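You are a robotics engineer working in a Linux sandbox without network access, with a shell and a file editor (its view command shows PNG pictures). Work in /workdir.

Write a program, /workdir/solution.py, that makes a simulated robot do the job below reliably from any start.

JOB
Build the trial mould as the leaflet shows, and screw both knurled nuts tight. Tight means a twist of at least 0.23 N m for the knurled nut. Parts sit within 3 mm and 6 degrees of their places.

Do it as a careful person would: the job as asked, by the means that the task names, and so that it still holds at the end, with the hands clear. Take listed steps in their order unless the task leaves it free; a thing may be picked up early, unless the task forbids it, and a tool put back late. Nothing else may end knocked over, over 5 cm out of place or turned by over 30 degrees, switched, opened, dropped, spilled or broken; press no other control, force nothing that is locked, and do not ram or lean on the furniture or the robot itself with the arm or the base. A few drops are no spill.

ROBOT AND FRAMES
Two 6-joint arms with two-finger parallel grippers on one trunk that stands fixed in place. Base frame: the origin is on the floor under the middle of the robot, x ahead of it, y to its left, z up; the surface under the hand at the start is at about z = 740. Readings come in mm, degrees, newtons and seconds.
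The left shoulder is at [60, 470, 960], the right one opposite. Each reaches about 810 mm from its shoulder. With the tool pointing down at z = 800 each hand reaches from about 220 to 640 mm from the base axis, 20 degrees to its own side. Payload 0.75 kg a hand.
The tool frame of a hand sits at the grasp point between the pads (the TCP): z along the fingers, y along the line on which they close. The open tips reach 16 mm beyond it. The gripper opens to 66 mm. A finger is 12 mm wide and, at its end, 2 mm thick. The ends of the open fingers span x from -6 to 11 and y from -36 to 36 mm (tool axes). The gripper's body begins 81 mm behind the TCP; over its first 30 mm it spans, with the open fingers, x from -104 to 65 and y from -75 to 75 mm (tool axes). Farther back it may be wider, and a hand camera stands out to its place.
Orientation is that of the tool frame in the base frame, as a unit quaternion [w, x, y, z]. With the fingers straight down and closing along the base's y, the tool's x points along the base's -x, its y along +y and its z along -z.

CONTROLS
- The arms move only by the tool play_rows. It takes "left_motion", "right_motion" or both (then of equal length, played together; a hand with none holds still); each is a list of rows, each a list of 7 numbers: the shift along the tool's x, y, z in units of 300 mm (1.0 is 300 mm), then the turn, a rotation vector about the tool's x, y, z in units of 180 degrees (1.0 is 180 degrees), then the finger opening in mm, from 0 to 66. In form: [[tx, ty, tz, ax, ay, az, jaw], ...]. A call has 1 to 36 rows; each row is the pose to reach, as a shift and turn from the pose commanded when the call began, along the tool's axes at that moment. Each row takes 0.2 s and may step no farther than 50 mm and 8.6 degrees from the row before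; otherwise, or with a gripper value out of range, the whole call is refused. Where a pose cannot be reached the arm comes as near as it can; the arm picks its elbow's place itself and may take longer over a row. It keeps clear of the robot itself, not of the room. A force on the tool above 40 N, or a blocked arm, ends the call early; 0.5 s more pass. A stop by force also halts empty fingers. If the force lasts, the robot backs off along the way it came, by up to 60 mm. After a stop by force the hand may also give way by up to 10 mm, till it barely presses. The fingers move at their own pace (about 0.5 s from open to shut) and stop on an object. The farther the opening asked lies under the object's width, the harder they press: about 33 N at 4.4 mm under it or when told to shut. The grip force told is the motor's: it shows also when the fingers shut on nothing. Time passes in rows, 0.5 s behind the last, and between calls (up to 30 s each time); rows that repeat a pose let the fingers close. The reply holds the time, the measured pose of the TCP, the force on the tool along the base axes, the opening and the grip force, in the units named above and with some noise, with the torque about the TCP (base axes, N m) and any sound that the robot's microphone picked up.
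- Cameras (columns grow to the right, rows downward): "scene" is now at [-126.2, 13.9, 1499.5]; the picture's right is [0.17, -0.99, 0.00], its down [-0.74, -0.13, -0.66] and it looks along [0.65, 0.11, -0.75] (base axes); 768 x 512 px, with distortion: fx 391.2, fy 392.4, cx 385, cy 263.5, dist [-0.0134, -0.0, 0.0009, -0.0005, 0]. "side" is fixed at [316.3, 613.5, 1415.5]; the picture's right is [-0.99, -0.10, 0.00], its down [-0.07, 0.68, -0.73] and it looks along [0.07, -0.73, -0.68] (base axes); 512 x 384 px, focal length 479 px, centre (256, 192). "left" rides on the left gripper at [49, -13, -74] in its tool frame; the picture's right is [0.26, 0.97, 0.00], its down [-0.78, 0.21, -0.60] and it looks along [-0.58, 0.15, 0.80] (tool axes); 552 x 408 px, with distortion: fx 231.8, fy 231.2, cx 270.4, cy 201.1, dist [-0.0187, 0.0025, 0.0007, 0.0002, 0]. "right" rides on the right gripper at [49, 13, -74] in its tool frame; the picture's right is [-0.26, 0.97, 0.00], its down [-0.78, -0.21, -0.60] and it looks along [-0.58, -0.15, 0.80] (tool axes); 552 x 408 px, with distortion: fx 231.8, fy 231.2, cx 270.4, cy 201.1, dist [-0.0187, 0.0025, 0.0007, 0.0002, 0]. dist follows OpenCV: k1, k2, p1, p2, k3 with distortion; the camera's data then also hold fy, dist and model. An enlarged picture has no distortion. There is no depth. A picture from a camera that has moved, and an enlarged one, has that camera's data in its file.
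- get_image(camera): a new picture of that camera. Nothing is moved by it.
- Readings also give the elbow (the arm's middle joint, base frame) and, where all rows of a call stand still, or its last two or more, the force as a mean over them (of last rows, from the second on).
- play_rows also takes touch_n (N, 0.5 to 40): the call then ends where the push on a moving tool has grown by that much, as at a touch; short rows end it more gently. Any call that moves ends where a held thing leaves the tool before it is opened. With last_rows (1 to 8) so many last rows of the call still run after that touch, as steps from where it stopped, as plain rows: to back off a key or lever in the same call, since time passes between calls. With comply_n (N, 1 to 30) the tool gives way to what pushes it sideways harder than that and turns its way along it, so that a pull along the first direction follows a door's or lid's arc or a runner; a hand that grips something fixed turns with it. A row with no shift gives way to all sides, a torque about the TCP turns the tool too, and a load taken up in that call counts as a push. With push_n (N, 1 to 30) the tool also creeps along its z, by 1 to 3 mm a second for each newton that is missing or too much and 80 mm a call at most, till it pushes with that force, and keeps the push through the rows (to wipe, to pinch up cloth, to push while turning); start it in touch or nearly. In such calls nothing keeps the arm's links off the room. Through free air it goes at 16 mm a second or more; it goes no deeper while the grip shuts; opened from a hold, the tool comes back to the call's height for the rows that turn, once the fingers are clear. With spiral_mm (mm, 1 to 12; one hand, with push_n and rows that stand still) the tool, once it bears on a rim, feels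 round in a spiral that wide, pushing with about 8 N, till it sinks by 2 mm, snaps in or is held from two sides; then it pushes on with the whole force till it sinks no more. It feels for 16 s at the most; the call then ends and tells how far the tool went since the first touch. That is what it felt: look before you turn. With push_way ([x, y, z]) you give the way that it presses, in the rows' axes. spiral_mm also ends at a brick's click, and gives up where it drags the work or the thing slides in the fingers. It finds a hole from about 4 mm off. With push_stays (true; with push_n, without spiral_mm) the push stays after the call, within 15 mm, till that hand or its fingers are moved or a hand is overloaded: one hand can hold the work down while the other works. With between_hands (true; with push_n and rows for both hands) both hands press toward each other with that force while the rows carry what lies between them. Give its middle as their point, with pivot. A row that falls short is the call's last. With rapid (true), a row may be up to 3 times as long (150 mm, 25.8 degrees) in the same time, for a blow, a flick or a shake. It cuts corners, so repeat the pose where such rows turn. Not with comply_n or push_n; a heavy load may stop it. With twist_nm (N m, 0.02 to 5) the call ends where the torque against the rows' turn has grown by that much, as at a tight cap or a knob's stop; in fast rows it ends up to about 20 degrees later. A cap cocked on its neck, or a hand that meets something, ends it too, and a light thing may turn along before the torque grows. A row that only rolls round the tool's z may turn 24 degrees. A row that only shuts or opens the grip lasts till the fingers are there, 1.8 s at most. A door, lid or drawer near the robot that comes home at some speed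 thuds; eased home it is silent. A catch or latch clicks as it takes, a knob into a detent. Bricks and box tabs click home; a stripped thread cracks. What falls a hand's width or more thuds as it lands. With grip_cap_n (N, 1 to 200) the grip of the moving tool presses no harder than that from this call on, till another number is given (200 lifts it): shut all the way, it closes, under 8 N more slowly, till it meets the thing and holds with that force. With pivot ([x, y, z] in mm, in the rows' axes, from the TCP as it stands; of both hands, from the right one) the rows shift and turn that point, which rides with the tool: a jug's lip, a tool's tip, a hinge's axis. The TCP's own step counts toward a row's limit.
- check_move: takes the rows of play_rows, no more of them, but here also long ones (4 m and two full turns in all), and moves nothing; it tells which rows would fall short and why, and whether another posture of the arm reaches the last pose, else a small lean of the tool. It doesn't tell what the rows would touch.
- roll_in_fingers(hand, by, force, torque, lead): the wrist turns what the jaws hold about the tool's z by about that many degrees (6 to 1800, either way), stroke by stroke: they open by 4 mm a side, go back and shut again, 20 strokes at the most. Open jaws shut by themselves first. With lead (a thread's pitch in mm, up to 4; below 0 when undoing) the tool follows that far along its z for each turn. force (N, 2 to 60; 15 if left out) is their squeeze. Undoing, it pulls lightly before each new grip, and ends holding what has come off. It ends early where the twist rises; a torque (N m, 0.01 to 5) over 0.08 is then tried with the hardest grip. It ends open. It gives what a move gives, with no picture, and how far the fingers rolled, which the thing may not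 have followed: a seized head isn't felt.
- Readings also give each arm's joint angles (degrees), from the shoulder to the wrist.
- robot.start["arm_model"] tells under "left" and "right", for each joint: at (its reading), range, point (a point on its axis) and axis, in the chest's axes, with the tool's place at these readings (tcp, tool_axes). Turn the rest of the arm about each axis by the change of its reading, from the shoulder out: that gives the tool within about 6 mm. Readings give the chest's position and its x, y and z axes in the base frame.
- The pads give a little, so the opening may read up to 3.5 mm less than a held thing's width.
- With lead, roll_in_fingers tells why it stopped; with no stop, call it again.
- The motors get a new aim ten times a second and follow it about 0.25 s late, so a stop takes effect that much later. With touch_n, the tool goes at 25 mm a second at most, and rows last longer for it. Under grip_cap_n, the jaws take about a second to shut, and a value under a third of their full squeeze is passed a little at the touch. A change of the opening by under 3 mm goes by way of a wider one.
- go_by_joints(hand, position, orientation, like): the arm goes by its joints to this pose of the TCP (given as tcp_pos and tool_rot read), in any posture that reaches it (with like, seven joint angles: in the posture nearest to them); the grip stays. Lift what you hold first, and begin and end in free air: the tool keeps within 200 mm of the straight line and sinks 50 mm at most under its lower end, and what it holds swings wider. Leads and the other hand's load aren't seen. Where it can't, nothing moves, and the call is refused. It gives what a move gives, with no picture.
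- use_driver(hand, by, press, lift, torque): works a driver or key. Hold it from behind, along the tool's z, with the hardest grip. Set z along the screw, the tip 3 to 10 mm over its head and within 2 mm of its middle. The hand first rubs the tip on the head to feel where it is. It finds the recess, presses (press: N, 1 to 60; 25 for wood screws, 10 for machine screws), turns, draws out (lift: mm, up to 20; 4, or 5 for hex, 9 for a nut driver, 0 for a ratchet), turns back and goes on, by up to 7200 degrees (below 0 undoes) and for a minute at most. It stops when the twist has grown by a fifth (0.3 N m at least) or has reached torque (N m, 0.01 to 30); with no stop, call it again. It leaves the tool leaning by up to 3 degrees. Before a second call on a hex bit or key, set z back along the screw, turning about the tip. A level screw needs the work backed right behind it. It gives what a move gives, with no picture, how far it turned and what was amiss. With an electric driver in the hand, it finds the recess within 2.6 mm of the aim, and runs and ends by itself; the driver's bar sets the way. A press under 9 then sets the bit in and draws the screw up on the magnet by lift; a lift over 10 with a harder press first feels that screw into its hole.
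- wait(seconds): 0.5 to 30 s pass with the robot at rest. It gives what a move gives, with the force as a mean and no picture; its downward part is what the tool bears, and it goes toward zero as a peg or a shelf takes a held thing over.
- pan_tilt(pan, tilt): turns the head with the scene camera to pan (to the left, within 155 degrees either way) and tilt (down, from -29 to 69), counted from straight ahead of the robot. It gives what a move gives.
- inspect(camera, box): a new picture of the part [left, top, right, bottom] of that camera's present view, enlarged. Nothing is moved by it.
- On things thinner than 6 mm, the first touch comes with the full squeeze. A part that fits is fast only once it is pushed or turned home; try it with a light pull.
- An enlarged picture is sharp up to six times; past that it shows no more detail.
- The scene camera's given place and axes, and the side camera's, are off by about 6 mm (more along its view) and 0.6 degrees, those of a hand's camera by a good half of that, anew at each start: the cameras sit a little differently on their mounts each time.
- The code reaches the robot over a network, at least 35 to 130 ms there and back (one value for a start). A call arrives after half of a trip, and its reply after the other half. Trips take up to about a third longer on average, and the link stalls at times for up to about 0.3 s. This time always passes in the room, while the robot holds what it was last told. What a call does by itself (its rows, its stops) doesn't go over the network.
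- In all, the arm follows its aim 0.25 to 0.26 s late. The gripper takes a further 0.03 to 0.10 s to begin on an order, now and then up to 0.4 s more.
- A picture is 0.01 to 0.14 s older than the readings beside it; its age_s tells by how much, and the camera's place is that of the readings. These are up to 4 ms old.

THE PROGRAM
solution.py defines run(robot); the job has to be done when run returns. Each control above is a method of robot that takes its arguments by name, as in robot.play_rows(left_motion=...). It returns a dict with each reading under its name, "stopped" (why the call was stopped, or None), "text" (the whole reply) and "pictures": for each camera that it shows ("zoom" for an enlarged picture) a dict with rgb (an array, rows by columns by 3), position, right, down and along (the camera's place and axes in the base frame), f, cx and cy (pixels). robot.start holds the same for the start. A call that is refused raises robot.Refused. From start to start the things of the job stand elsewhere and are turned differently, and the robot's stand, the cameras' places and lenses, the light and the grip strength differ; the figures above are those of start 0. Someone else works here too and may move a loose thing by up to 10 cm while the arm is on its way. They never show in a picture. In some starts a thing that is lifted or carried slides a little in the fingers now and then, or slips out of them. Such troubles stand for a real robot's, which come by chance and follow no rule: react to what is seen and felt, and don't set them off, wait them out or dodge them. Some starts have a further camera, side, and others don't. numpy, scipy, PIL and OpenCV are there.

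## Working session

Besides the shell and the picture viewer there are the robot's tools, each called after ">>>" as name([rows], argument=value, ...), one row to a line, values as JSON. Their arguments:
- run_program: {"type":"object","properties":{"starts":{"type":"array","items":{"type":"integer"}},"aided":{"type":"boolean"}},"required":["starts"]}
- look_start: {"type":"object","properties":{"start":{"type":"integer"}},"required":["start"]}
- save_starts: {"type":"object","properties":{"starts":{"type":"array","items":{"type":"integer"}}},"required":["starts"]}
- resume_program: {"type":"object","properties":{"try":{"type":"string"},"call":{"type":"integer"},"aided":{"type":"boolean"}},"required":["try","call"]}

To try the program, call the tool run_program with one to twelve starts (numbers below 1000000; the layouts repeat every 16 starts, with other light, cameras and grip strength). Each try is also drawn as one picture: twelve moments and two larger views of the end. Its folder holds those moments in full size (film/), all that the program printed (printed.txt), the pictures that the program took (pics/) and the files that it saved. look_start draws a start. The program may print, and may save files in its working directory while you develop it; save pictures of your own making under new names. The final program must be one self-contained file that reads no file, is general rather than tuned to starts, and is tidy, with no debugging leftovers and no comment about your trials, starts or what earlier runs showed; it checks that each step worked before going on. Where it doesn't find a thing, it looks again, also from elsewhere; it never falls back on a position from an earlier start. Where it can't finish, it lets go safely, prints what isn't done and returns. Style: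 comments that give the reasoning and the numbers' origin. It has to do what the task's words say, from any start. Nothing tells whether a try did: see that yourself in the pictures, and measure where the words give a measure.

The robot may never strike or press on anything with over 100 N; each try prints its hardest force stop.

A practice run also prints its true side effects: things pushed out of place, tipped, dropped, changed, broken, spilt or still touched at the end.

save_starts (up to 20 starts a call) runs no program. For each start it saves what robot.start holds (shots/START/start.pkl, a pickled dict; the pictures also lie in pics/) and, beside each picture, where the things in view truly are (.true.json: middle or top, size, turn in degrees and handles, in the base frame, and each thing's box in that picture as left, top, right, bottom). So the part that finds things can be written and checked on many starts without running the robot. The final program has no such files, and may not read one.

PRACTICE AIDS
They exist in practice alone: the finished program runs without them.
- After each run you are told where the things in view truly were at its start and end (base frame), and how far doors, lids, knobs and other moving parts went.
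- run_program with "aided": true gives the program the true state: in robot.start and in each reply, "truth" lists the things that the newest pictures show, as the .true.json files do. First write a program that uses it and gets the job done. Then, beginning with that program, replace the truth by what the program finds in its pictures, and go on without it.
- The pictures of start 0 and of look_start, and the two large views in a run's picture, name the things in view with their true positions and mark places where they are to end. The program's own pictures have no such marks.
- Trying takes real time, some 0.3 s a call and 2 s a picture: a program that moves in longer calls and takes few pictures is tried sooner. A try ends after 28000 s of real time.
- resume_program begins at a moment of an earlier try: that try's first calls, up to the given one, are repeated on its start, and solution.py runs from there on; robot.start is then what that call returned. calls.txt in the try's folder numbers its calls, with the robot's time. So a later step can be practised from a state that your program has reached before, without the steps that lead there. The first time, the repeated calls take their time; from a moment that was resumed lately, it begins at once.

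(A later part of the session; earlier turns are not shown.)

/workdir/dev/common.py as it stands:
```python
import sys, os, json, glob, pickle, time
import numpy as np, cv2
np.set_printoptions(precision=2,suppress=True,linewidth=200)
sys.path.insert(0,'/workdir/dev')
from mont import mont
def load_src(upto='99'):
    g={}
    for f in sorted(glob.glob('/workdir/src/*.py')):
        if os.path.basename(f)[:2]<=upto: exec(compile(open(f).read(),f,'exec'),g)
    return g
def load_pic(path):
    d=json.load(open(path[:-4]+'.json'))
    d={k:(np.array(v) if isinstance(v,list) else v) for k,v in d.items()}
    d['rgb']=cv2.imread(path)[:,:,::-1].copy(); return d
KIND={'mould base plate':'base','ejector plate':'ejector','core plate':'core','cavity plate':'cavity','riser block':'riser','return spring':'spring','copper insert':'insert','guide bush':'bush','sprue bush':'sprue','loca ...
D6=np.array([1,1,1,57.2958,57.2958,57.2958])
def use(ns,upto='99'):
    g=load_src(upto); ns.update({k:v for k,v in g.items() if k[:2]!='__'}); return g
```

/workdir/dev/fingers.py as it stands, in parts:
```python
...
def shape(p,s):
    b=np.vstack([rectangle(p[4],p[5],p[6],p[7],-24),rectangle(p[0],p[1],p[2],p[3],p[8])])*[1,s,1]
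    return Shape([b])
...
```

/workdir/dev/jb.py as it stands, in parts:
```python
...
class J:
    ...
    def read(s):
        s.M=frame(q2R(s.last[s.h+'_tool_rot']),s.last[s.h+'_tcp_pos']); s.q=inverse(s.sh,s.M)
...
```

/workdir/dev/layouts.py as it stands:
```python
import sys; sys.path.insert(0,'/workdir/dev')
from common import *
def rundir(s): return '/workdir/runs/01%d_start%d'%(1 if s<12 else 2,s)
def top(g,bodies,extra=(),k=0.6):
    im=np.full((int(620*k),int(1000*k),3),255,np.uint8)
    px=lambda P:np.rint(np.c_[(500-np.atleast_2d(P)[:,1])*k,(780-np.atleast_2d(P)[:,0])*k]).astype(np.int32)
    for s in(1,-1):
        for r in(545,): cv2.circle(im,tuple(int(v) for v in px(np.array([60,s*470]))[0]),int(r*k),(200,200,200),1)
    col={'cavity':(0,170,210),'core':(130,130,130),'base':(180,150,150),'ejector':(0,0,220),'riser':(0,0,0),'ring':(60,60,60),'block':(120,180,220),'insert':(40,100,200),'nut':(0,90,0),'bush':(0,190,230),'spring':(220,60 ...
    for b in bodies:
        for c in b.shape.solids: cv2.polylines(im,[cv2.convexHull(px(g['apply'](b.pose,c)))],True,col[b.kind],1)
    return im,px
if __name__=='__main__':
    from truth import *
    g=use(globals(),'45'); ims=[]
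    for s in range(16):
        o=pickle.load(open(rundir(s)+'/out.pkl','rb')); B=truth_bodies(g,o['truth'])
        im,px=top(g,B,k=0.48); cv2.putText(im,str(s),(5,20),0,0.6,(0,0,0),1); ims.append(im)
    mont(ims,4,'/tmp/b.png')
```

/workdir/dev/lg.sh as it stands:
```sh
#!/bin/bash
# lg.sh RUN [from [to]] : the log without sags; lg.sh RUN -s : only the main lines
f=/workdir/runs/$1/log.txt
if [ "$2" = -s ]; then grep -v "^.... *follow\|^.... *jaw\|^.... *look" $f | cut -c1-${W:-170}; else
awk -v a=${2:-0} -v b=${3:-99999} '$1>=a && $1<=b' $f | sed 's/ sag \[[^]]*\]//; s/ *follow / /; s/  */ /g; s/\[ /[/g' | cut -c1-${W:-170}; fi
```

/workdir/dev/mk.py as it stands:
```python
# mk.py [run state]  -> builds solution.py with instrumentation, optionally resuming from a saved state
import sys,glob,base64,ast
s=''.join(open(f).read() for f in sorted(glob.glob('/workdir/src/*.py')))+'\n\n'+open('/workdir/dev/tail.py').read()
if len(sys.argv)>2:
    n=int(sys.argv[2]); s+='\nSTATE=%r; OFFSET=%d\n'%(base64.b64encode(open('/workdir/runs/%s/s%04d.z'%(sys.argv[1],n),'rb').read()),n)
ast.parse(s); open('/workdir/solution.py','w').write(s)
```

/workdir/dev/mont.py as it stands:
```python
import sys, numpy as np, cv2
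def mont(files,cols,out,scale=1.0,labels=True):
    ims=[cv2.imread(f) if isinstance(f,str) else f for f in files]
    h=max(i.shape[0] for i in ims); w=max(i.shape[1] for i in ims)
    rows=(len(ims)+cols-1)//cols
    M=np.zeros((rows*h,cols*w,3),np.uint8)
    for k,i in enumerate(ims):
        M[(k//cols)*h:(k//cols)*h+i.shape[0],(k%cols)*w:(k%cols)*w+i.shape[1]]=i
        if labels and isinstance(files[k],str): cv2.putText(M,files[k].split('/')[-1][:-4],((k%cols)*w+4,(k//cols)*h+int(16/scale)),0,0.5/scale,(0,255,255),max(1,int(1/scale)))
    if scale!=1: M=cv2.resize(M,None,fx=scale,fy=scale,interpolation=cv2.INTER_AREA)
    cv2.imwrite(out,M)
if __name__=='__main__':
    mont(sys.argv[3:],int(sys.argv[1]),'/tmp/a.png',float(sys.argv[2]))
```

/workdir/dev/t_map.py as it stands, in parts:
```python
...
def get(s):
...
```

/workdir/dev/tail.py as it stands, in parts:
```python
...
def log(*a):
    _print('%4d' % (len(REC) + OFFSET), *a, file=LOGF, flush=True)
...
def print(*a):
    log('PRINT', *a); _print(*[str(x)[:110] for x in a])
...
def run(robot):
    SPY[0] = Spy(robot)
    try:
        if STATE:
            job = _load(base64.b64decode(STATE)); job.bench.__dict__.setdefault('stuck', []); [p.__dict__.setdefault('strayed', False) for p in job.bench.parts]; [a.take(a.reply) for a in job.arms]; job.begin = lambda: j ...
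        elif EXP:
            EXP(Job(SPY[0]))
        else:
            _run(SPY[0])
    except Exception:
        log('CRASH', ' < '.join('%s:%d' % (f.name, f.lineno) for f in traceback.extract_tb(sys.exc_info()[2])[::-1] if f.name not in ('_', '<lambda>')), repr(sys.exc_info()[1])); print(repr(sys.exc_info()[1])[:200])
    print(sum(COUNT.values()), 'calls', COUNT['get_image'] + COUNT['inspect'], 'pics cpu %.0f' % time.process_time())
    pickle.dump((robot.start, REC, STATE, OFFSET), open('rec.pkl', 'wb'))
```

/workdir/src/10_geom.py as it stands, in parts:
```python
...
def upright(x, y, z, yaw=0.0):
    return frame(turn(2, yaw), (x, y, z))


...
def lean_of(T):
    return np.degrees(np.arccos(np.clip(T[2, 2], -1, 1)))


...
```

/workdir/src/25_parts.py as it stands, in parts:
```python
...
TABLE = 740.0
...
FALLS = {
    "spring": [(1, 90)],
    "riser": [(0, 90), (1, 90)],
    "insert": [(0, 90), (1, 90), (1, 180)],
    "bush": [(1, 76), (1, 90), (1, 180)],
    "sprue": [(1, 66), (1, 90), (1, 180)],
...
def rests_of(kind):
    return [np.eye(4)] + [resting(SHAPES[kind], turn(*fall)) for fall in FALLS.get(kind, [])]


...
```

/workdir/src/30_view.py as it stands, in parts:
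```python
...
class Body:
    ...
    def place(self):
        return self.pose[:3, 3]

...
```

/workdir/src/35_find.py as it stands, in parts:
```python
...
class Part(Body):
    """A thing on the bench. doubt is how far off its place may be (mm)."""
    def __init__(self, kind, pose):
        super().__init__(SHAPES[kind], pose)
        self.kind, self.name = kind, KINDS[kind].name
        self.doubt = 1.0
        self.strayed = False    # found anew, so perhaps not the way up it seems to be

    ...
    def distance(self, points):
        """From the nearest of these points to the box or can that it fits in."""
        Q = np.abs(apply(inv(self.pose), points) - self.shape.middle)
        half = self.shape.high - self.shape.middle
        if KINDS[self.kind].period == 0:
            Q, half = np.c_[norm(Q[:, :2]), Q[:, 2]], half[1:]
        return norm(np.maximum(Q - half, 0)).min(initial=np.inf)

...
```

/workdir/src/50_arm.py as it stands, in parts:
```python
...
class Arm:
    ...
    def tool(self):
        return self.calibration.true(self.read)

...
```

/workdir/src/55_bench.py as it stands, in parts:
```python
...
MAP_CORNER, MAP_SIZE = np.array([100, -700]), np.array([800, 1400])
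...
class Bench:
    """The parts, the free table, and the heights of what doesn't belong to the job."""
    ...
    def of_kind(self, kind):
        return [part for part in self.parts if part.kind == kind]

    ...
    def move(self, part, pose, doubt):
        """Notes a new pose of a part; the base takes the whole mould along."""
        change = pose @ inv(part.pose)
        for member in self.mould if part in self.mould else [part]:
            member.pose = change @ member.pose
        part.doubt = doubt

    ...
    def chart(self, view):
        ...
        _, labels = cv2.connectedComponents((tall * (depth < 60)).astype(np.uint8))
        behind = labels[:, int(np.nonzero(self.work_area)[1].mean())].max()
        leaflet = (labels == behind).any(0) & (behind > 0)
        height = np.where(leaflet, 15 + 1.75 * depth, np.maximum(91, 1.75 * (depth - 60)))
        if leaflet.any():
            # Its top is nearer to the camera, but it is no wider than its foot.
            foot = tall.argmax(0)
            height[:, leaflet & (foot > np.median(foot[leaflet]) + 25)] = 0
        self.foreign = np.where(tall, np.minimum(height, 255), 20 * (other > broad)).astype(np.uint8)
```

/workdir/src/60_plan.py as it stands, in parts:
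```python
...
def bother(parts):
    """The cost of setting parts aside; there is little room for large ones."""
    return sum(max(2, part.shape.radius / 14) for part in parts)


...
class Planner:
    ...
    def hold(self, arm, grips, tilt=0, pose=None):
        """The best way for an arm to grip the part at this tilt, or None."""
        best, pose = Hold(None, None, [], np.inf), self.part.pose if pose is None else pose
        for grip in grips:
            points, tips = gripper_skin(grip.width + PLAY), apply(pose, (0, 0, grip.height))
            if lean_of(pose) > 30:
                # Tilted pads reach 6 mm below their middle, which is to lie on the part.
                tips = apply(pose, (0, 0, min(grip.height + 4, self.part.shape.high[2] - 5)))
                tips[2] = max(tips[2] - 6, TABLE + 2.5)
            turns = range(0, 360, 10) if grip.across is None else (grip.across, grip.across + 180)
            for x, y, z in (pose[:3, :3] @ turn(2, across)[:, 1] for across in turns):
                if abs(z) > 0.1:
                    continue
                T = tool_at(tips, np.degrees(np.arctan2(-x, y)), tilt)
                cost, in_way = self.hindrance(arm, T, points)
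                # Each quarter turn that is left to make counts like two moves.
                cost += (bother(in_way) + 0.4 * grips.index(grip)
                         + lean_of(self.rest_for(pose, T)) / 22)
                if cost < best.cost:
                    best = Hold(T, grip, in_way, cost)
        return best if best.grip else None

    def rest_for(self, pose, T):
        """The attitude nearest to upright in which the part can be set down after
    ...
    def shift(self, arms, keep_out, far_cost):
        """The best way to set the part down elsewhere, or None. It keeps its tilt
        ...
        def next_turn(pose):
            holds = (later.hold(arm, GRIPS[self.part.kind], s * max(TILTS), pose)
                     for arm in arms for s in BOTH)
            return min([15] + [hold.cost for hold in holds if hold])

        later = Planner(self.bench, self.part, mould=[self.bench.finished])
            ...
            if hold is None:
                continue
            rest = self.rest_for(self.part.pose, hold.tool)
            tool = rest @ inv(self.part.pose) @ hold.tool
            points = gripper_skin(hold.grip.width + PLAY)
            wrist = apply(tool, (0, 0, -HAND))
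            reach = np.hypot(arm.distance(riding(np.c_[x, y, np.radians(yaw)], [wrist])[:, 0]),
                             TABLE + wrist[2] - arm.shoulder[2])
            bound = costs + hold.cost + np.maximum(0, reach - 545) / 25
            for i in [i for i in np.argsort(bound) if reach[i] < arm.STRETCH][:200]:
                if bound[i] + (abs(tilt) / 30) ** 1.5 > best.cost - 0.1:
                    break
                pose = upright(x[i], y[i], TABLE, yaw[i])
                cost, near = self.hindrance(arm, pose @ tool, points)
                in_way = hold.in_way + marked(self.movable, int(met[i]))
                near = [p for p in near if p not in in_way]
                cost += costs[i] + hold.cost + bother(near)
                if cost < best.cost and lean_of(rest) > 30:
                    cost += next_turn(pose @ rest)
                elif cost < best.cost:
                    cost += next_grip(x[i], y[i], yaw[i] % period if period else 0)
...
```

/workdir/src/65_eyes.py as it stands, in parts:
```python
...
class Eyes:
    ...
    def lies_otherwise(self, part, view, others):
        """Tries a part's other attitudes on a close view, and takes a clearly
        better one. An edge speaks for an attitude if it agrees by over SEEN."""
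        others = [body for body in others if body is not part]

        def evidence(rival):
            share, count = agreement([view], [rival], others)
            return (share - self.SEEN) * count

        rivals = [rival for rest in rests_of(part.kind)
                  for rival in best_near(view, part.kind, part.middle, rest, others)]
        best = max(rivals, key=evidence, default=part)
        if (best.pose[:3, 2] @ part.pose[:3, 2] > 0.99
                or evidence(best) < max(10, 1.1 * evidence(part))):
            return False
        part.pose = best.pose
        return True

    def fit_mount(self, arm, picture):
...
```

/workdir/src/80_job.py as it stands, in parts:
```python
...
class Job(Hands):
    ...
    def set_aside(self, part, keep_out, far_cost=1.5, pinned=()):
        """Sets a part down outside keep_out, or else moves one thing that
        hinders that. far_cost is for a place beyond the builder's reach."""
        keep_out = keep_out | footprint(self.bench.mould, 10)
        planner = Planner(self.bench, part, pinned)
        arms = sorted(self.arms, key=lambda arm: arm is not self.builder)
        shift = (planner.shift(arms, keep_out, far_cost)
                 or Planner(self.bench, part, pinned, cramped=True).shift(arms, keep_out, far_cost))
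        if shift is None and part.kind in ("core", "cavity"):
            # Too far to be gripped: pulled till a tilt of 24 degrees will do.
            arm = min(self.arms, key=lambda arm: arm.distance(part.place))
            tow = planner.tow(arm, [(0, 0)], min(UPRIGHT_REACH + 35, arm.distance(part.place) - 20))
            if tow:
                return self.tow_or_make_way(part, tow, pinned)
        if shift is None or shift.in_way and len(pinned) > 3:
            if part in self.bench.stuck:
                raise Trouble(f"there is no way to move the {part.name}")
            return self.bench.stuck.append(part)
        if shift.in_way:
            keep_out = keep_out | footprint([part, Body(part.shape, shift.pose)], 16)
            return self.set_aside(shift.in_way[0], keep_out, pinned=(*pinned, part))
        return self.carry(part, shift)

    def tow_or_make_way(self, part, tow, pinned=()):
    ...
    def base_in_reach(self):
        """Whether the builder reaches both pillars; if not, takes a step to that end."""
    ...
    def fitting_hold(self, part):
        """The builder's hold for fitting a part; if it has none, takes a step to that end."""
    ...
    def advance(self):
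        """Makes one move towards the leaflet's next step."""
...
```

```bash
cd /workdir; sed 's/  */ /g; s/\[ /[/g; s/\.[0-9]*//g' runs/028_start2/log.txt | tail -72 | cut -c1-190 | awk 'NR<=24 || NR%4==1'
```

```text
 11 20 0 780 90 x 420 wrist [420 20 980] housing [420 -84 900] cam [420 86 865] right hand would fall short: row 1, 20, 21, 22, 23, 24, 25, 26, 27 (row 1: joint 2 at its end (1 is at the sho
 12 20 0 780 180 x 420 wrist [420 20 980] housing [316 20 900] cam [486 20 865] right hand would fall short: row 1, 2, 3, 4, 5, 6, 7, 8, 9, 10, 11, 12, 13, 14, 15, 16, 17, 18, 19, 20, 21, 22
 13 20 0 780 -90 x 420 wrist [420 20 980] housing [420 124 900] cam [420 -46 865] right hand would fall short: row 1, 20, 21, 22, 23, 24, 25, 26, 27 (row 1: joint 2 at its end (1 is at the s
 14 20 0 880 0 x 420 wrist [420 20 1080] housing [524 20 1000] cam [354 20 965] right hand would fall short: row 1, 2 (row 1: the arm is stretched; short by 27 mm and 0 degrees; another post
 15 20 0 880 90 x 420 wrist [420 20 1080] housing [420 -84 1000] cam [420 86 965] right hand would fall short: row 1, 2 (row 1: the arm is stretched; short by 25 mm and 15 degrees; another p
 16 20 0 880 180 x 420 wrist [420 20 1080] housing [316 20 1000] cam [486 20 965] right hand would fall short: row 1, 2, 3, 4, 5, 6, 7, 8, 9, 10, 11, 12, 13, 14, 15, 16, 17, 18, 19, 20, 21, 
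 17 20 0 880 -90 x 420 wrist [420 20 1080] housing [420 124 1000] cam [420 -46 965] right hand would fall short: row 1, 2 (row 1: the arm is stretched; short by 26 mm and 16 degrees; another
 18 20 -24 780 0 x 260 wrist [178 20 962] housing [306 20 931] cam [165 20 830] right hand would fall short: row 17, 18, 19, 20, 21, 22, 23, 24, 25, 26, 27 (row 17: the arm would meet the ro
 19 20 -24 780 90 x 300 wrist [218 20 962] housing [251 -84 889] cam [265 86 857] right hand would fall short: row 13, 14, 15, 16, 17, 18, 19, 20, 21, 22, 23, 24, 25, 26, 27 (row 13: joint 6
 20 20 -24 780 180 x 420 wrist [338 20 962] housing [276 20 847] cam [445 20 884] right hand would fall short: row 1, 2, 3, 4, 5, 6, 7, 8, 9, 10, 11, 12, 13, 14, 15, 16, 17, 18, 19, 20, 21, 
 21 20 -24 780 -90 x 280 wrist [198 20 962] housing [231 124 889] cam [245 -46 857] right hand would fall short: row 15, 16, 17, 18, 19, 20, 21, 22, 23, 24, 25, 26, 27 (row 15: the arm would
 22 20 -24 880 0 x 160 wrist [78 20 1062] housing [206 20 1031] cam [65 20 930] every row is in reach
 23 20 -24 880 90 x 250 wrist [168 20 1062] housing [201 -84 989] cam [215 86 957] right hand would fall short: row 18, 19, 20, 21, 22, 23, 24, 25, 26, 27 (row 18: joint 6 at its end (1 is a
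 24 20 -24 880 180 x 420 wrist [338 20 1062] housing [276 20 947] cam [445 20 984] right hand would fall short: row 1, 2, 3, 4, 5, 6, 7, 8, 9, 10, 11, 12, 13, 14, 15, 16, 17, 18, 19, 20, 21,
 25 20 -24 880 -90 x 160 wrist [78 20 1062] housing [111 124 989] cam [125 -46 957] every row is in reach
 26 20 -44 780 0 x 280 wrist [141 20 923] housing [271 20 938] cam [173 20 795] right hand would fall short: row 15, 16, 17, 18, 19, 20, 21, 22, 23, 24, 25, 26, 27 (row 15: the arm would mee
 27 20 -44 780 90 x 420 wrist [281 20 923] housing [336 -84 866] cam [361 86 841] right hand would fall short: row 1, 2, 3, 4, 5, 6, 7, 8, 9, 10, 11, 12, 13, 14, 15, 16, 17, 18, 19, 20, 21, 
 28 20 -44 780 180 x 420 wrist [281 20 923] housing [261 20 794] cam [408 20 887 ] right hand would fall short: row 1, 2, 3, 4, 5, 6, 7, 8, 9, 10, 11, 12, 13, 14, 15, 16, 17, 18, 19, 20, 21,
 29 20 -44 780 -90 x 290 wrist [151 20 923] housing [206 124 866] cam [231 -46 841] right hand would fall short: row 14, 15, 16, 17, 18, 19, 20, 21, 22, 23, 24, 25, 26, 27 (row 14: the arm w
 30 20 -44 880 0 x 160 wrist [21 20 1023] housing [151 20 1038] cam [53 20 895] every row is in reach
 31 20 -44 880 90 x 410 wrist [271 20 1023] housing [326 -84 966] cam [351 86 941] right hand would fall short: row 2, 3, 4, 5, 6, 7, 8, 9, 10, 11, 12, 13, 14, 15, 16, 17, 18, 19, 20, 21, 22
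 32 20 -44 880 180 x 420 wrist [281 20 1023] housing [261 20 894] cam [408 20 987 ] right hand would fall short: row 1, 2, 3, 4, 5, 6, 7, 8, 9, 10, 11, 12, 13, 14, 15, 16, 17, 18, 19, 20, 21
 33 20 -44 880 -90 x 160 wrist [21 20 1023] housing [76 124 966] cam [101 -46 941] every row is in reach
 34 -100 0 780 0 x 200 wrist [200 -100 980] housing [304 -100 900] cam [134 -100 865] right hand would fall short: row 23, 24, 25, 26, 27 (row 23: the arm would meet the robot's body; short 
 35 -100 0 780 90 x 230 wrist [230 -100 980] housing [230 -204 900] cam [230 -34 865] right hand would fall short: row 20, 21, 22, 23, 24, 25, 26, 27 (row 20: the arm would meet the robot's 
 39 -100 0 880 90 x 160 wrist [160 -100 1080] housing [160 -204 1000] cam [160 -34 965] every row is in reach
 43 -100 -24 780 90 x 340 wrist [258 -100 962] housing [291 -204 889] cam [305 -34 857] right hand would fall short: row 9, 10, 11, 12, 13, 14, 15, 16, 17, 18, 19, 20, 21, 22, 23, 24, 25, 26
 47 -100 -24 880 90 x 270 wrist [188 -100 1062] housing [221 -204 989] cam [235 -34 957] right hand would fall short: row 16, 17, 18, 19, 20, 21, 22, 23, 24, 25, 26, 27 (row 16: joint 6 at i
 51 -100 -44 780 90 x 420 wrist [281 -100 923] housing [336 -204 866] cam [361 -34 841] right hand would fall short: row 1, 2, 3, 4, 5, 6, 7, 8, 9, 10, 11, 12, 13, 14, 15, 16, 17, 18, 19, 20
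 55 -100 -44 880 90 x 420 wrist [281 -100 1023] housing [336 -204 966] cam [361 -34 941] right hand would fall short: row 1, 2, 3, 4, 5, 6, 7, 8, 9, 10, 11, 12, 13, 14, 15, 16, 17, 18, 19, 2
 59 -200 0 780 90 x 230 wrist [230 -200 980] housing [230 -304 900] cam [230 -134 865] right hand would fall short: row 20, 21, 22, 23, 24, 25, 26, 27 (row 20: the arm would meet the robot's
 63 -200 0 880 90 x 160 wrist [160 -200 1080] housing [160 -304 1000] cam [160 -134 965] every row is in reach
 67 -200 -24 780 90 x 360 wrist [278 -200 962] housing [311 -304 889] cam [325 -134 857] right hand would fall short: row 7, 8, 9, 10, 11, 12, 13, 14, 15, 16, 17, 18, 19, 20, 21, 22, 23, 24,
 71 -200 -24 880 90 x 260 wrist [178 -200 1062] housing [211 -304 989] cam [225 -134 957] right hand would fall short: row 17, 18, 19, 20, 21, 22, 23, 24, 25, 26, 27 (row 17: joint 6 at its 
 75 -200 -44 780 90 x 420 wrist [281 -200 923] housing [336 -304 866] cam [361 -134 841] right hand would fall short: row 1, 2, 3, 4, 5, 6, 7, 8, 9, 10, 11, 12, 13, 14, 15, 16, 17, 18, 19, 2
 79 -200 -44 880 90 x 420 wrist [281 -200 1023] housing [336 -304 966] cam [361 -134 941] right hand would fall short: row 1, 2, 3, 4, 5, 6, 7, 8, 9, 10, 11, 12, 13, 14, 15, 16, 17, 18, 19, 
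```

```bash
cd /workdir; grep -n "STATE:" -A2 dev/tail.py | cut -c1-500; python - <<'E'
import sys; sys.path.insert(0,'dev'); from ed import *
sub(B,"""        self.foreign = np.where(tall, np.minimum(height, 255), 20 * (other > broad)).astype(np.uint8)
""","""        self.foreign = np.uint8(np.where(tall, np.minimum(height, 255), 20 * (other > broad)))
        # The robot keeps its hands this far from its own stand.
        self.foreign[:205 - MAP_CORNER[0]] = 130
""")
sub(Y,"""        best = max(rivals, key=evidence, default=part)
        if (best.pose[:3, 2] @ part.pose[:3, 2] > 0.99
                or evidence(best) < max(10, 1.1 * evidence(part))):
            return False
""","""        best = max(rivals, key=evidence, default=part)
        alike = best.pose[:3, 2] @ part.pose[:3, 2]
        if (1, 180) not in FALLS[part.kind]:
            alike = abs(alike)          # it is the same either way up
        if alike > 0.99 or evidence(best) < max(10, 1.1 * evidence(part)):
            return False
""")
sub(T,"job.bench.__dict__.setdefault('stuck', []);","job.bench.__dict__.setdefault('stuck', []); job.bench.foreign[:105] = 130;")
E
cat > /tmp/prof.py <<'E'
import sys,cProfile,pstats; sys.path.insert(0,'/workdir/dev'); import replay
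g,job=replay.job('027_start4',281); job.bench.foreign[:105]=130
def carry(self,part,shift): print(part.kind,shift.arm.hand,shift.pose[:3,3],g['lean_of'](shift.pose),shift.hold.tool[:3,3],180-g['lean_of'](shift.hold.tool),shift.cost)
g['Hands'].carry=carry
pr=cProfile.Profile(); pr.enable(); job.advance(); pr.disable(); pstats.Stats(pr).sort_stats('cumtime').print_stats(14)
g,job=replay.job('027_start4',266); job.bench.foreign[:105]=130
g['Hands'].carry=carry
pr=cProfile.Profile(); pr.enable(); job.advance(); pr.disable(); pstats.Stats(pr).sort_stats('cumtime').print_stats(18)
E
python /tmp/prof.py | grep -v "^$" | cut -c1-150
```

```text
119:        if STATE:
120-            job = _load(base64.b64decode(STATE)); job.bench.__dict__.setdefault('stuck', []); [p.__dict__.setdefault('strayed', False) for p in job.bench.parts]; [a.take(a.reply) for a in job.arms]; job.begin = lambda: job.__dict__.pop('begin'); job.build(); job.finish()
121-        elif EXP:
spring right [ 330.  -109.5  747.1] 89.99999999990999 [315.2 -84.5 759. ] 0.0 10.462001543356964
         2988499 function calls (2988480 primitive calls) in 8.133 seconds
   Ordered by: cumulative time
   List reduced from 228 to 14 due to restriction <14>
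   ncalls  tottime  percall  cumtime  percall filename:lineno(function)
        1    0.000    0.000    8.134    8.134 /workdir/dev/tail.py:34(<lambda>)
        1    0.000    0.000    8.134    8.134 /workdir/dev/tail.py:111(_)
        1    0.000    0.000    8.106    8.106 /workdir/src/80_job.py:95(advance)
        1    0.001    0.001    8.106    8.106 /workdir/src/80_job.py:84(fitting_hold)
        1    0.001    0.001    8.078    8.078 /workdir/src/80_job.py:18(set_aside)
        1    0.026    0.026    8.066    8.066 /workdir/src/60_plan.py:133(shift)
     1795    0.219    0.000    6.478    0.004 /workdir/src/60_plan.py:82(hold)
      444    0.003    0.000    6.383    0.014 /workdir/src/60_plan.py:149(next_turn)
     2220    0.008    0.000    6.380    0.003 /workdir/src/60_plan.py:150(<genexpr>)
     4390    0.185    0.000    5.655    0.001 /workdir/src/60_plan.py:68(hindrance)
    19532    0.649    0.000    3.115    0.000 /workdir/src/35_find.py:28(distance)
    71198    0.079    0.000    1.765    0.000 /workdir/src/10_geom.py:77(norm)
    87041    0.278    0.000    1.350    0.000 /workdir/src/10_geom.py:16(turn)
spring right [ 330.  -109.5  747.1] 89.99999999991 [ 349.9 -105.6  759. ] 1.909095914243153e-06 10.156677946884525
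         4803892 function calls (4803873 primitive calls) in 12.917 seconds
   Ordered by: cumulative time
   List reduced from 228 to 18 due to restriction <18>
   ncalls  tottime  percall  cumtime  percall filename:lineno(function)
        1    0.000    0.000   12.919   12.919 /workdir/dev/tail.py:34(<lambda>)
        1    0.000    0.000   12.919   12.919 /workdir/dev/tail.py:111(_)
        1    0.000    0.000   12.887   12.887 /workdir/src/80_job.py:95(advance)
        1    0.000    0.000   12.887   12.887 /workdir/src/80_job.py:84(fitting_hold)
        1    0.000    0.000   12.861   12.861 /workdir/src/80_job.py:18(set_aside)
        1    0.056    0.056   12.851   12.851 /workdir/src/60_plan.py:133(shift)
     2923    0.358    0.000    9.977    0.003 /workdir/src/60_plan.py:82(hold)
      726    0.004    0.000    9.901    0.014 /workdir/src/60_plan.py:149(next_turn)
     3630    0.012    0.000    9.896    0.003 /workdir/src/60_plan.py:150(<genexpr>)
     7275    0.299    0.000    9.001    0.001 /workdir/src/60_plan.py:68(hindrance)
    31545    1.029    0.000    4.970    0.000 /workdir/src/35_find.py:28(distance)
   114334    0.128    0.000    2.816    0.000 /workdir/src/10_geom.py:77(norm)
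   141700    0.457    0.000    2.196    0.000 /workdir/src/10_geom.py:16(turn)
   108151    0.376    0.000    1.959    0.000 /workdir/src/60_plan.py:92(<genexpr>)
   161861    1.701    0.000    1.701    0.000 {method 'reduce' of 'numpy.ufunc' objects}
     3441    0.012    0.000    1.620    0.000 /workdir/src/55_bench.py:58(clearance)
     3441    0.005    0.000    1.605    0.000 {built-in method builtins.next}
```

```bash
cd /workdir; cat dev/t_plan.py; ls runs/027_start4/*.z
```

```text
import sys; sys.path.insert(0,'/workdir/dev')
from common import *
import t_map
g=load_src('60'); exec('class Hands: pass\n'+open('/workdir/src/80_job.py').read(),g); globals().update({k:v for k,v in g.items() if k[:2]!='__'})
class FA(Arm):
    def __init__(s,side): s.shoulder=np.array([60,470.*side,960]); s.hand='LR'[side<0]; s.side=side
ORDER='ejector spring spring riser riser core insert insert cavity bush bush sprue ring nut nut'.split()
ims=[]
class F(Job):
    def __init__(s,b): s.bench=b; s.arms=[FA(1),FA(-1)]; s.log=[]; s.n=0
    def carry(s,p,sh): s.n+=1; s.log.append('%s%s(%d,%.0f)'%(sh.arm.hand,p.kind[:4],round(180-lean_of(sh.hold.tool)),sh.cost)); p.pose=sh.pose
    def tow(s,p,t):
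        s.log.append('TOW%s%s%d'%(t.arm.hand,p.kind[:3],8*len(t.poses)))
        if p.kind=='base': ims.append(t_map.show(s.bench,footprint([Body(p.shape,T) for T in t.poses])))
        p.pose=t.poses[-1]
for s in map(int,sys.argv[1:]):
    b0,v=t_map.get(s); b=Bench(); b.__dict__.update(b0.__dict__); b.parts=[Part(p.kind,p.pose) for p in b.parts]; b.stuck=[]; b.mould=b.of_kind('base'); t0=time.time(); J=F(b)
    try:
        for i in range(15):
            if J.base_in_reach(): break
        else: raise Trouble('loop base')
        for k in ORDER:
            p=min([q for q in b.loose if q.kind==k],key=lambda q:J.builder.distance(q.place))
            for i in range(8):
                if J.fitting_hold(p): break
            else: J.log.append('??'+k)
            b.parts.remove(p)
    except Trouble as e: J.log.append('!! '+str(e))
    print(s,'%.0fs'%(time.time()-t0),J.n,' '.join(J.log))
mont(ims,4,'/tmp/a%s.png'%sys.argv[1],0.48)
runs/027_start4/s0122.z
runs/027_start4/s0124.z
runs/027_start4/s0139.z
runs/027_start4/s0153.z
runs/027_start4/s0168.z
runs/027_start4/s0208.z
runs/027_start4/s0222.z
runs/027_start4/s0246.z
runs/027_start4/s0261.z
runs/027_start4/s0263.z
runs/027_start4/s0266.z
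runs/027_start4/s0281.z
runs/027_start4/s0288.z
runs/027_start4/s0300.z
runs/027_start4/s0308.z
runs/027_start4/s0320.z
runs/027_start4/s0329.z
runs/027_start4/s0341.z
```

```bash
cd /workdir; cat > dev/t_fall.py <<'E'
# t_fall.py LAYOUTS: every small part is tipped over just before its turn; how many moves right it?
import sys; sys.path.insert(0,'/workdir/dev')
from common import *
import t_map
g=load_src('60'); exec('class Hands: pass\n'+open('/workdir/src/80_job.py').read(),g); globals().update({k:v for k,v in g.items() if k[:2]!='__'})
class FA(Arm):
    def __init__(s,side): s.shoulder=np.array([60,470.*side,960]); s.hand='LR'[side<0]; s.side=side
ORDER='ejector spring spring riser riser core insert insert cavity bush bush sprue ring nut nut'.split()
class F(Job):
    def __init__(s,b): s.bench=b; s.arms=[FA(1),FA(-1)]; s.log=[]; s.n=0; s.quiet=True
    def carry(s,p,sh):
        s.n+=1
        if not s.quiet: s.log.append('%s%s(%d>%d,%.0f)'%(sh.arm.hand,p.kind[:2],round(180-lean_of(sh.hold.tool)),round(lean_of(sh.pose)),sh.cost))
        p.pose=sh.pose
    def tow(s,p,t): p.pose=t.poses[-1]
for s in map(int,sys.argv[1:]):
    rng=np.random.default_rng(s)
    b0,v=t_map.get(s); b=Bench(); b.__dict__.update(b0.__dict__); b.foreign[:105]=130; b.parts=[Part(p.kind,p.pose) for p in b.parts]; b.stuck=[]; b.mould=b.of_kind('base'); t0=time.time(); J=F(b)
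    for i in range(15):
        if J.base_in_reach(): break
    for k in ORDER:
        p=min([q for q in b.loose if q.kind==k],key=lambda q:J.builder.distance(q.place))
        J.quiet=k not in FALLS
        if k in FALLS:
            r=rests_of(k)[1+rng.integers(len(FALLS[k]))]; p.pose=upright(*p.place[:2],TABLE,rng.uniform(0,360))@r; J.log.append('\n   %s%d %s:'%(k,lean_of(r),p.place[:2].round()))
        try:
            for i in range(9):
                if J.fitting_hold(p): break
            else: J.log.append('??'+k)
        except Trouble as e: J.log.append('!! '+str(e))
        b.parts.remove(p); b.stuck.clear()
    print(s,'%.0fs'%(time.time()-t0),J.n,' '.join(J.log),flush=True)
E
(python dev/t_fall.py 0 2 > /tmp/f1.txt 2>&1 &  python dev/t_fall.py 3 7 > /tmp/f2.txt 2>&1; wait); cat /tmp/f1.txt /tmp/f2.txt
```

```text
Still running in the background as job /tmp/bash_jobs.1000/fe25cc0dd1a0 (pid 6148).
```

```bash
cat /tmp/f1.txt /tmp/f2.txt
```

```text
3 422s 33 
   spring90 [322. -55.]: Rsp(12>90,7) Lsp(44>0,4) 
   spring90 [ 439. -120.]: Rbu(0>0,1) Rsp(0>90,7) Lsp(44>0,5) 
   riser90 [ 345. -120.]: Rri(44>0,6) 
   riser90 [380.  81.]: Lri(44>0,6) 
   insert90 [ 399. -150.]: Rin(0>90,7) Lin(44>0,5) 
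   insert90 [335. 122.]: Lin(44>0,5) 
   bush180 [ 330. -110.]: Rbu(44>90,11) Rbu(44>0,5) 
   bush180 [391.  30.]: Lbu(44>90,10) Rbu(44>0,4) 
   sprue180 [621. -93.]: Rsp(44>90,16) Rsp(0>90,7) Rsp(44>0,4) 
   nut90 [ 377. -256.]: Rnu(0>90,7) Rnu(44>0,4) 
   nut50 [ 324. -158.]: Rnu(24>0,2)
7 138s 21 
   spring90 [431. 135.]: Lbu(0>0,0) Lsp(12>90,8) Rsp(44>0,4) 
   spring90 [605. -29.]: !! there is no way to move the return spring 
   riser90 [353. 124.]: Lri(0>90,6) Rri(44>0,4) 
   riser90 [ 566. -139.]: !! there is no way to move the riser block 
   insert90 [383.  40.]: Rin(44>0,5) 
   insert180 [ 512. -190.]: Rin(44>90,13) Lin(44>0,4) 
   bush76 [383. 197.]: Lbu(0>90,7) Lbu(44>0,4) 
   bush180 [ 460. -114.]: Rbu(44>90,14) Lbu(0>90,6) Lbu(44>0,4) 
   sprue90 [ 343. -256.]: Rsp(44>0,5) 
   nut50 [ 611. -198.]: Rnu(24>0,3) 
   nut90 [ 514. -264.]: Rnu(0>90,7) Rnu(44>0,4)
```

```bash
sleep 120; cat /tmp/f1.txt; ps aux | grep t_fall | head
```

```text
0 695s 42 
   spring90 [ 326. -213.]: Rsp(0>90,7) Lsp(44>0,4) 
   spring90 [387.   0.]: Lsp(12>90,7) Lsp(44>0,4) 
   riser90 [281.  67.]: Rri(35>90,11) Rri(44>0,5) 
   riser90 [309. 130.]: Lri(0>90,7) Lri(44>0,5) 
   insert90 [ 299. -171.]: Rin(0>90,6) Lin(44>0,4) 
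   insert180 [ 368. -140.]: Rin(0>180,15) Rin(0>180,14) Rin(0>180,14) Rin(0>180,14) Rin(0>180,14) Rin(0>180,14) Rin(0>180,14) Rin(0>180,14) Rin(0>180,14) ??insert 
   bush90 [ 448. -305.]: Rbu(0>90,6) Rbu(44>0,4) 
   bush90 [ 506. -300.]: Rbu(0>90,7) Rbu(44>0,4) 
   sprue180 [ 410. -300.]: Rsp(0>180,14) Rsp(0>180,14) Rsp(0>180,14) Rsp(0>180,14) Rsp(0>180,14) Rsp(0>180,14) Rsp(0>180,14) Rsp(0>180,14) Rsp(0>180,14) ??sprue 
   nut50 [262. -41.]: Rnu(24>0,2) 
   nut180 [ 497. -252.]: Rnu(0>180,15) Rnu(44>90,13) Rnu(44>0,6)
agent     6302  0.0  0.0   4320  2656 ?        S    02:28   0:00 grep t_fall
```

```bash
cd /workdir; pkill -f t_fall; python - <<'E'
import sys; sys.path.insert(0,'dev'); from ed import *
sub(P,"""                # Each quarter turn that is left to make counts like two moves.
                cost += (bother(in_way) + 0.4 * grips.index(grip)
                         + lean_of(self.rest_for(pose, T)) / 22)
""","""                # A quarter turn that is left to make outweighs an awkward move.
                cost += (bother(in_way) + 0.4 * grips.index(grip)
                         + lean_of(self.rest_for(pose, T)) / 10)
""")
sub(P,"""            return min([15] + [hold.cost for hold in holds if hold])
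""","""            return min([20] + [hold.cost for hold in holds if hold])
""")
sub(P,"""            bound = costs + hold.cost + np.maximum(0, reach - 545) / 25
            for i in [i for i in np.argsort(bound) if reach[i] < arm.STRETCH][:200]:
                if bound[i] + (abs(tilt) / 30) ** 1.5 > best.cost - 0.1:
                    break
""","""            bound = (costs + hold.cost + np.maximum(0, reach - 545) / 25
                     + (abs(tilt) / 30) ** 1.5 + lean_of(rest) / 36)
            for i in [i for i in np.argsort(bound) if reach[i] < arm.STRETCH][:200]:
                if bound[i] > best.cost - 0.1:
                    break
""")
E
(timeout 560 python dev/t_fall.py 0 > /tmp/f1.txt 2>&1 &  timeout 560 python dev/t_fall.py 5 2 > /tmp/f2.txt 2>&1; wait); cat /tmp/f1.txt /tmp/f2.txt
```

```text
0 126s 31 
   spring90 [ 326. -213.]: Rsp(0>90,12) Rin(0>0,0) Rsp(44>0,4) 
   spring90 [387.   0.]: Lsp(0>90,12) Lsp(44>0,4) 
   riser90 [281.  67.]: Rri(35>90,16) Rri(44>0,5) 
   riser90 [309. 130.]: Lri(0>90,12) Lri(44>0,5) 
   insert90 [ 298. -154.]: Rin(0>90,11) Lin(44>0,4) 
   insert180 [ 368. -140.]: Lin(44>90,25) Rin(0>90,11) Rin(44>0,4) 
   bush90 [ 448. -305.]: Rbu(0>90,11) Rbu(44>0,4) 
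   bush90 [ 506. -300.]: Rbu(0>90,12) Rbu(44>0,4) 
   sprue180 [ 410. -300.]: Rsp(44>90,27) Rsp(0>90,11) Rsp(44>0,4) 
   nut50 [262. -41.]: Rnu(24>0,2) 
   nut180 [ 497. -252.]: Rnu(0>180,30) Rnu(44>90,18) Rnu(44>0,6)
5 127s 38 
   spring90 [ 357. -181.]: Rri(0>0,1) Rri(0>0,1) Rri(0>0,1) Rri(0>0,1) Rri(0>0,1) Rri(0>0,1) Rri(0>0,1) Rri(0>0,1) Rri(0>0,1) ??spring 
   spring90 [ 458. -177.]: Rsp(12>90,13) Lsp(44>0,4) 
   riser90 [ 404. -234.]: Rri(12>90,13) Lri(44>0,5) 
   riser90 [ 365. -105.]: Rri(0>90,11) Rri(44>0,4) 
   insert90 [ 621. -349.]: Rin(12>90,14) Rin(44>0,5) 
   insert90 [509. -44.]: Rin(24>90,14) Lin(44>0,4) 
   bush76 [ 357. -287.]: Rbu(0>90,12) Rbu(44>0,4) 
   bush76 [ 367. -140.]: Rbu(0>90,12) Rbu(44>0,4) 
   sprue180 [ 580. -320.]: Rsp(0>180,29) Rsp(44>90,15) Rsp(44>0,4) 
   nut50 [ 392. -174.]: Rnu(24>0,2) 
   nut50 [ 532. -353.]: Rnu(12>0,3)
2 122s 28 
   spring90 [ 521. -300.]: Rsp(0>90,12) Rsp(44>0,8) 
   spring90 [333.  71.]: Lsp(0>90,12) Lsp(44>0,6) 
   riser90 [ 321. -137.]: Rri(0>90,12) Lri(44>0,5) 
   riser90 [411.  56.]: Lri(44>0,5) 
   insert180 [ 356. -286.]: Rin(12>180,30) Lin(44>90,17) Rri(0>0,0) Rin(44>0,6) 
   insert180 [ 618. -279.]: Rin(8>180,34) Lin(44>90,16) Rin(44>0,6) 
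   bush90 [380. -61.]: Rbu(0>90,11) Lbu(44>0,4) 
   bush76 [626. -90.]: Rbu(35>0,4) 
   sprue66 [469.  60.]: Lsp(24>0,3) 
   nut50 [ 340. -221.]: Rnu(12>0,2) 
   nut180 [ 559. -263.]: Rnu(0>180,29) Rnu(44>90,28) Rnu(0>90,13) Rnu(44>0,6)
```

```bash
cd /workdir; python - <<'E'
import sys; sys.path.insert(0,'dev'); from ed import *
sub(P,'''    """The cost of setting parts aside; there is little room for large ones."""
    return sum(max(2, part.shape.radius / 14) for part in parts)
''','''    """The cost of setting parts aside. There is little room for large ones, and
    none is to be moved to and fro for ever."""
    return sum(max(2, part.shape.radius / 14) * max(1, part.set_aside) ** 2 for part in parts)
''')
sub(F,"""        self.strayed = False    # found""","""        self.set_aside = 0      # how often it has been in another part's way
        self.strayed = False    # found""")
sub(J,"""        return self.carry(part, shift)
""","""        part.set_aside += bool(pinned)
        return self.carry(part, shift)
""")
sub(T,"[p.__dict__.setdefault('strayed', False) for p","[(p.__dict__.setdefault('strayed', False), p.__dict__.setdefault('set_aside', 0)) for p")
E
sed -i 's/b.__dict__.update(b0.__dict__); b.parts/b.__dict__.update(b0.__dict__); b.foreign[:105]=130; b.parts/' dev/t_plan.py
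python dev/mk.py 024_start4 122
(timeout 560 python dev/t_fall.py 5 > /tmp/f1.txt 2>&1 &  timeout 560 python dev/t_plan.py 0 1 2 3 4 5 6 7 8 9 10 11 > /tmp/f2.txt 2>&1; wait); head -4 /tmp/f1.txt; cat /tmp/f2.txt
```

```text
5 132s 32 
   spring90 [ 357. -181.]: Rri(0>0,1) Rsp(0>90,12) Lsp(44>0,4) 
   spring90 [ 458. -177.]: Rsp(12>90,13) Lsp(44>0,4) 
   riser90 [ 404. -234.]: Rri(12>90,13) Lri(44>0,5) 
0 11s 10 Rspru(0,1) Rbush(0,1) Rspri(0,0) TOWRbas160 Rejec(0,1) Rspri(12,1) Lrise(12,1) Lrise(0,1) Lcore(0,1) Lcavi(0,2) Rnut(12,1)
1 9s 9 Lrise(0,2) Lcore(0,1) TOWLbas152 Rspri(12,3) Rrise(0,2) Rinse(0,1) Rinse(0,1) Rbush(24,3) Lring(12,1) Rnut(0,1)
2 9s 10 Rrise(12,1) Rspri(0,1) TOWRbas216 Lejec(0,2) Lspri(0,0) Lrise(0,0) Lcore(0,2) Rinse(12,2) Lcavi(24,5) Rbush(35,4) Lspru(12,1)
3 14s 16 Rinse(0,0) Rbush(0,1) Rnut(0,1) Rnut(12,3) Rspri(12,2) Rspri(0,1) TOWRbas208 Rnut(0,2) Rbush(0,2) Lejec(12,3) Lrise(12,1) Linse(0,2) Lcore(0,3) Linse(0,1) Lcavi(44,7) Lbush(0,1) Rspru(35,4)
4 13s 13 Rring(0,1) Rnut(12,1) Rnut(12,2) TOWRbas200 Lnut(0,2) Lejec(12,4) Lrise(0,1) Rinse(0,0) Lcore(0,3) Linse(12,1) Lcavi(0,1) Lbush(0,0) Lspru(35,3) Lnut(0,0)
5 13s 12 Rrise(12,2) Rring(0,1) Rspru(0,1) Rbush(0,1) TOWRbas216 Rspri(0,1) Rring(0,2) Rrise(0,1) Lejec(12,2) Lcore(12,3) Rinse(12,2) Rinse(24,2) TOWLcav128 Lcavi(12,2)
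6 8s 9 Lcore(12,5) Lspri(0,0) TOWLbas128 Rspri(12,2) Lcore(12,2) Linse(0,1) Lbush(44,5) Rspru(12,2) Lnut(24,3) Rnut(35,4)
7 6s 11 Lcore(24,4) TOWLbas176 Rspri(44,6) Rrise(24,3) Lcore(24,3) Rinse(0,1) Lcavi(12,2) Rbush(0,1) Rspru(0,1) Rring(0,1) Rnut(12,2) Rnut(0,1)
8 12s 11 Rrise(0,0) Rnut(0,0) Rspri(0,1) TOWRbas160 Rinse(0,1) Lejec(12,3) Lrise(12,2) Rspru(0,1) Lcore(0,2) Linse(0,1) Lcavi(12,2) Rbush(24,3)
9 9s 11 Rring(12,1) Rbush(12,1) Rspri(0,0) TOWRbas224 Rrise(12,3) Lejec(0,2) Lrise(0,1) Lcore(0,4) Linse(0,1) Lcavi(12,5) Lspru(0,0) Lnut(0,0)
10 9s 8 Rinse(0,1) TOWRbas176 Lejec(12,3) Lrise(0,0) Lcore(0,1) Lcavi(12,1) Rbush(12,1) Rbush(18,6) Lspru(0,0)
11 10s 13 Rring(0,0) Rbush(12,1) Rspri(0,0) TOWRbas200 Lejec(12,4) Rrise(12,1) Rrise(24,2) Rring(0,0) Lcore(24,2) TOWLcav152 Lcavi(24,2) Rbush(12,1) Rspru(12,1) Rnut(24,2) Rnut(44,5)
```

>>> resume_program(try="024_start4", call=122, aided=true)

```text
start 4: the program ran to its end; ended at 2051 s after 963 calls; force stops 0; side effects: none; picture: runs/029_start4/film.png
truly, at the start (base frame, mm): mould base plate middle [490.0, 25.0, 796.0], turned -90.0 degrees; ejector plate middle [288.0, 217.0, 770.0], turned 49.0 degrees; core plate middle [426.0, 198.0, 749.0], turned -71.0 degrees; cavity plate middle [530.0, 195.0, 750.0], turned -95.0 degrees; riser block middle [326.0, -215.0, 756.0], turned 79.0 degrees; return spring middle [305.0, -155.0, 750.0], turned 24.0 degrees; copper insert middle [321.0, -45.0, 750.0], turned 51.0 degrees; guide bush middle [383.0, 64.0, 753.0], turned 99.0 degrees; riser block middle [328.0, 116.0, 756.0], turned -101.0 degrees; return spring middle [379.0, -71.0, 750.0], turned -45.0 degrees; copper insert middle [278.0, 54.0, 750.0], turned 14.0 degrees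; guide bush middle [308.0, -269.0, 753.0], turned 122.0 degrees; sprue bush middle [566.0, 17.0, 755.0], turned -16.0 degrees; locating ring middle [476.0, -230.0, 745.0], turned 76.0 degrees; knurled nut middle [537.0, -145.0, 748.0], turned -47.0 degrees; knurled nut middle [481.0, -104.0, 748.0], turned -11.0 degrees
truly, at the end (base frame, mm): mould base plate middle [450.0, -164.0, 796.0], turned -95.0 degrees; ejector plate middle [449.0, -163.0, 786.0], turned 85.0 degrees; core plate middle [450.0, -163.0, 797.0], turned 85.0 degrees; cavity plate middle [450.0, -164.0, 816.0], turned 85.0 degrees; riser block middle [454.0, -114.0, 772.0], turned 85.0 degrees; return spring middle [434.0, -162.0, 778.0], turned 76.0 degrees; copper insert middle [452.0, -142.0, 806.0], turned 85.0 degrees; guide bush middle [445.0, -213.0, 823.0], turned -112.0 degrees; riser block middle [445.0, -214.0, 772.0], turned 85.0 degrees; return spring middle [465.0, -165.0, 778.0], turned -39.0 degrees; copper insert middle [448.0, -184.0, 806.0], turned -95.0 degrees; guide bush middle [454.0, -114.0, 823.0], turned 56.0 degrees; sprue bush middle [449.0, -164.0, 825.0], turned 21.0 degrees; locating ring middle [449.0, -164.0, 831.0], turned 137.0 degrees; knurled nut middle [445.0, -214.0, 844.0], turned -74.0 degrees; knurled nut middle [454.0, -114.0, 844.0], turned 130.0 degrees
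Looking again: not where it was: riser.
Looking again: not where it was: cavity.
The mould is built, its nuts tight.
963 calls 130 pics cpu 361
```

```bash
cd /workdir; W=150 dev/lg.sh 029_start4 -s | grep -v "attitude.*False\|PICK\|sunk\|on pins\|STIR\|PECK" | sed -n 15,90p
```

```text
 124 CARRY ring to [ 330. -220.] lean 0>0
 138 CARRY nut to [325.9 -27.2] lean 90>89
 152 CARRY bush to [ 354.5 -172.4] lean 180>89
 166 TOW base 25 steps to [ 456.2 -161.1] 79
 205 CARRY riser to [300. -70.] lean 0>0
 219 CARRY insert to [440.  90.] lean 90>0
 235 CARRY ejector to [290.  30.] lean 0>0
 252 PRINT Looking again: not where it was: riser.
 252 SURVEY ['riser']
 255   find riser 0.72 [287.6 169.2 753. ] 90
 255   find block 0.87 [395.2  -4.1 740. ] 0
 255   surveyed [] ['riser lean 90/90 off 13', 'block lean 0/None off -1']
 264 FIT right ejector
 281 CARRY spring to [ 300.  -169.6] lean 90>89
 296 CARRY bush to [391.4 116.6] lean 76>89
 312 CARRY nut to [280. -10.] lean 89>0
 325 CARRY riser to [330. -70.] lean 0>0
 341 CARRY spring to [ 275.2 -111.7] lean 89>89
 354 CARRY spring to [ 290. -110.] lean 89>0
 374 FIT right spring
 399 FIT right spring
 424 FIT right riser
 444 CARRY riser to [340. -70.] lean 90>0
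 466 FIT right riser
 500 CARRY core to [320. -80.] lean 0>0
 524 FIT right core
 548 CARRY insert to [330. -50.] lean 0>0
 575 FIT right insert
 592 CARRY insert to [330. -50.] lean 0>0
 618 FIT right insert
 635 CARRY cavity to [320. -80.] lean 0>0
 638 PRINT Looking again: not where it was: cavity.
 638 SURVEY ['cavity']
 641   find cavity 0.92 [461.6 226.2 740. ] 0
 641   surveyed [] ['cavity lean 0/0 off 16']
 641 CARRY cavity to [320. -80.] lean 0>0
 664 FIT right cavity
 682 CARRY bush to [ 330. -130.] lean 89>0
 701 FIT right bush
 715 CARRY bush to [340. -40.] lean 89>0
 740 FIT right bush
 756 CARRY sprue to [360. -60.] lean 0>0
 782 FIT right sprue
 800 FIT right ring
 821 FIT right nut
 895 play_rows {'twist_nm': 0.15} STOP stopped in row 25 (right hand): the torque grew by the amount asked; the commanded pose is now the measured one
 922   TIGHTEN 0.35 idle 0.08 roll 78 32 27 32 29 34 28 32 29 9 23 31 35 35 23 20 16 20 24 23 30 27 -2 28 42 42 43 44
 925 CARRY nut to [350.  -98.3] lean 90>89
 943 CARRY nut to [ 330. -100.] lean 89>0
 967 FIT right nut
1045 play_rows {'twist_nm': 0.15} STOP stopped in row 22 (right hand): the torque grew by the amount asked; the commanded pose is now the measured one
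1079   TIGHTEN 0.35 idle 0.09 roll 67 26 29 31 34 33 35 38 41 36 40 36 38 40 44 24 38 36 18 15 23 28 19 11 20 25 33 29 35 23 21 34 40 49 52
1085 PRINT The mould is built, its nuts tight.
1085 PRINT 963 calls 130 pics cpu 361
```

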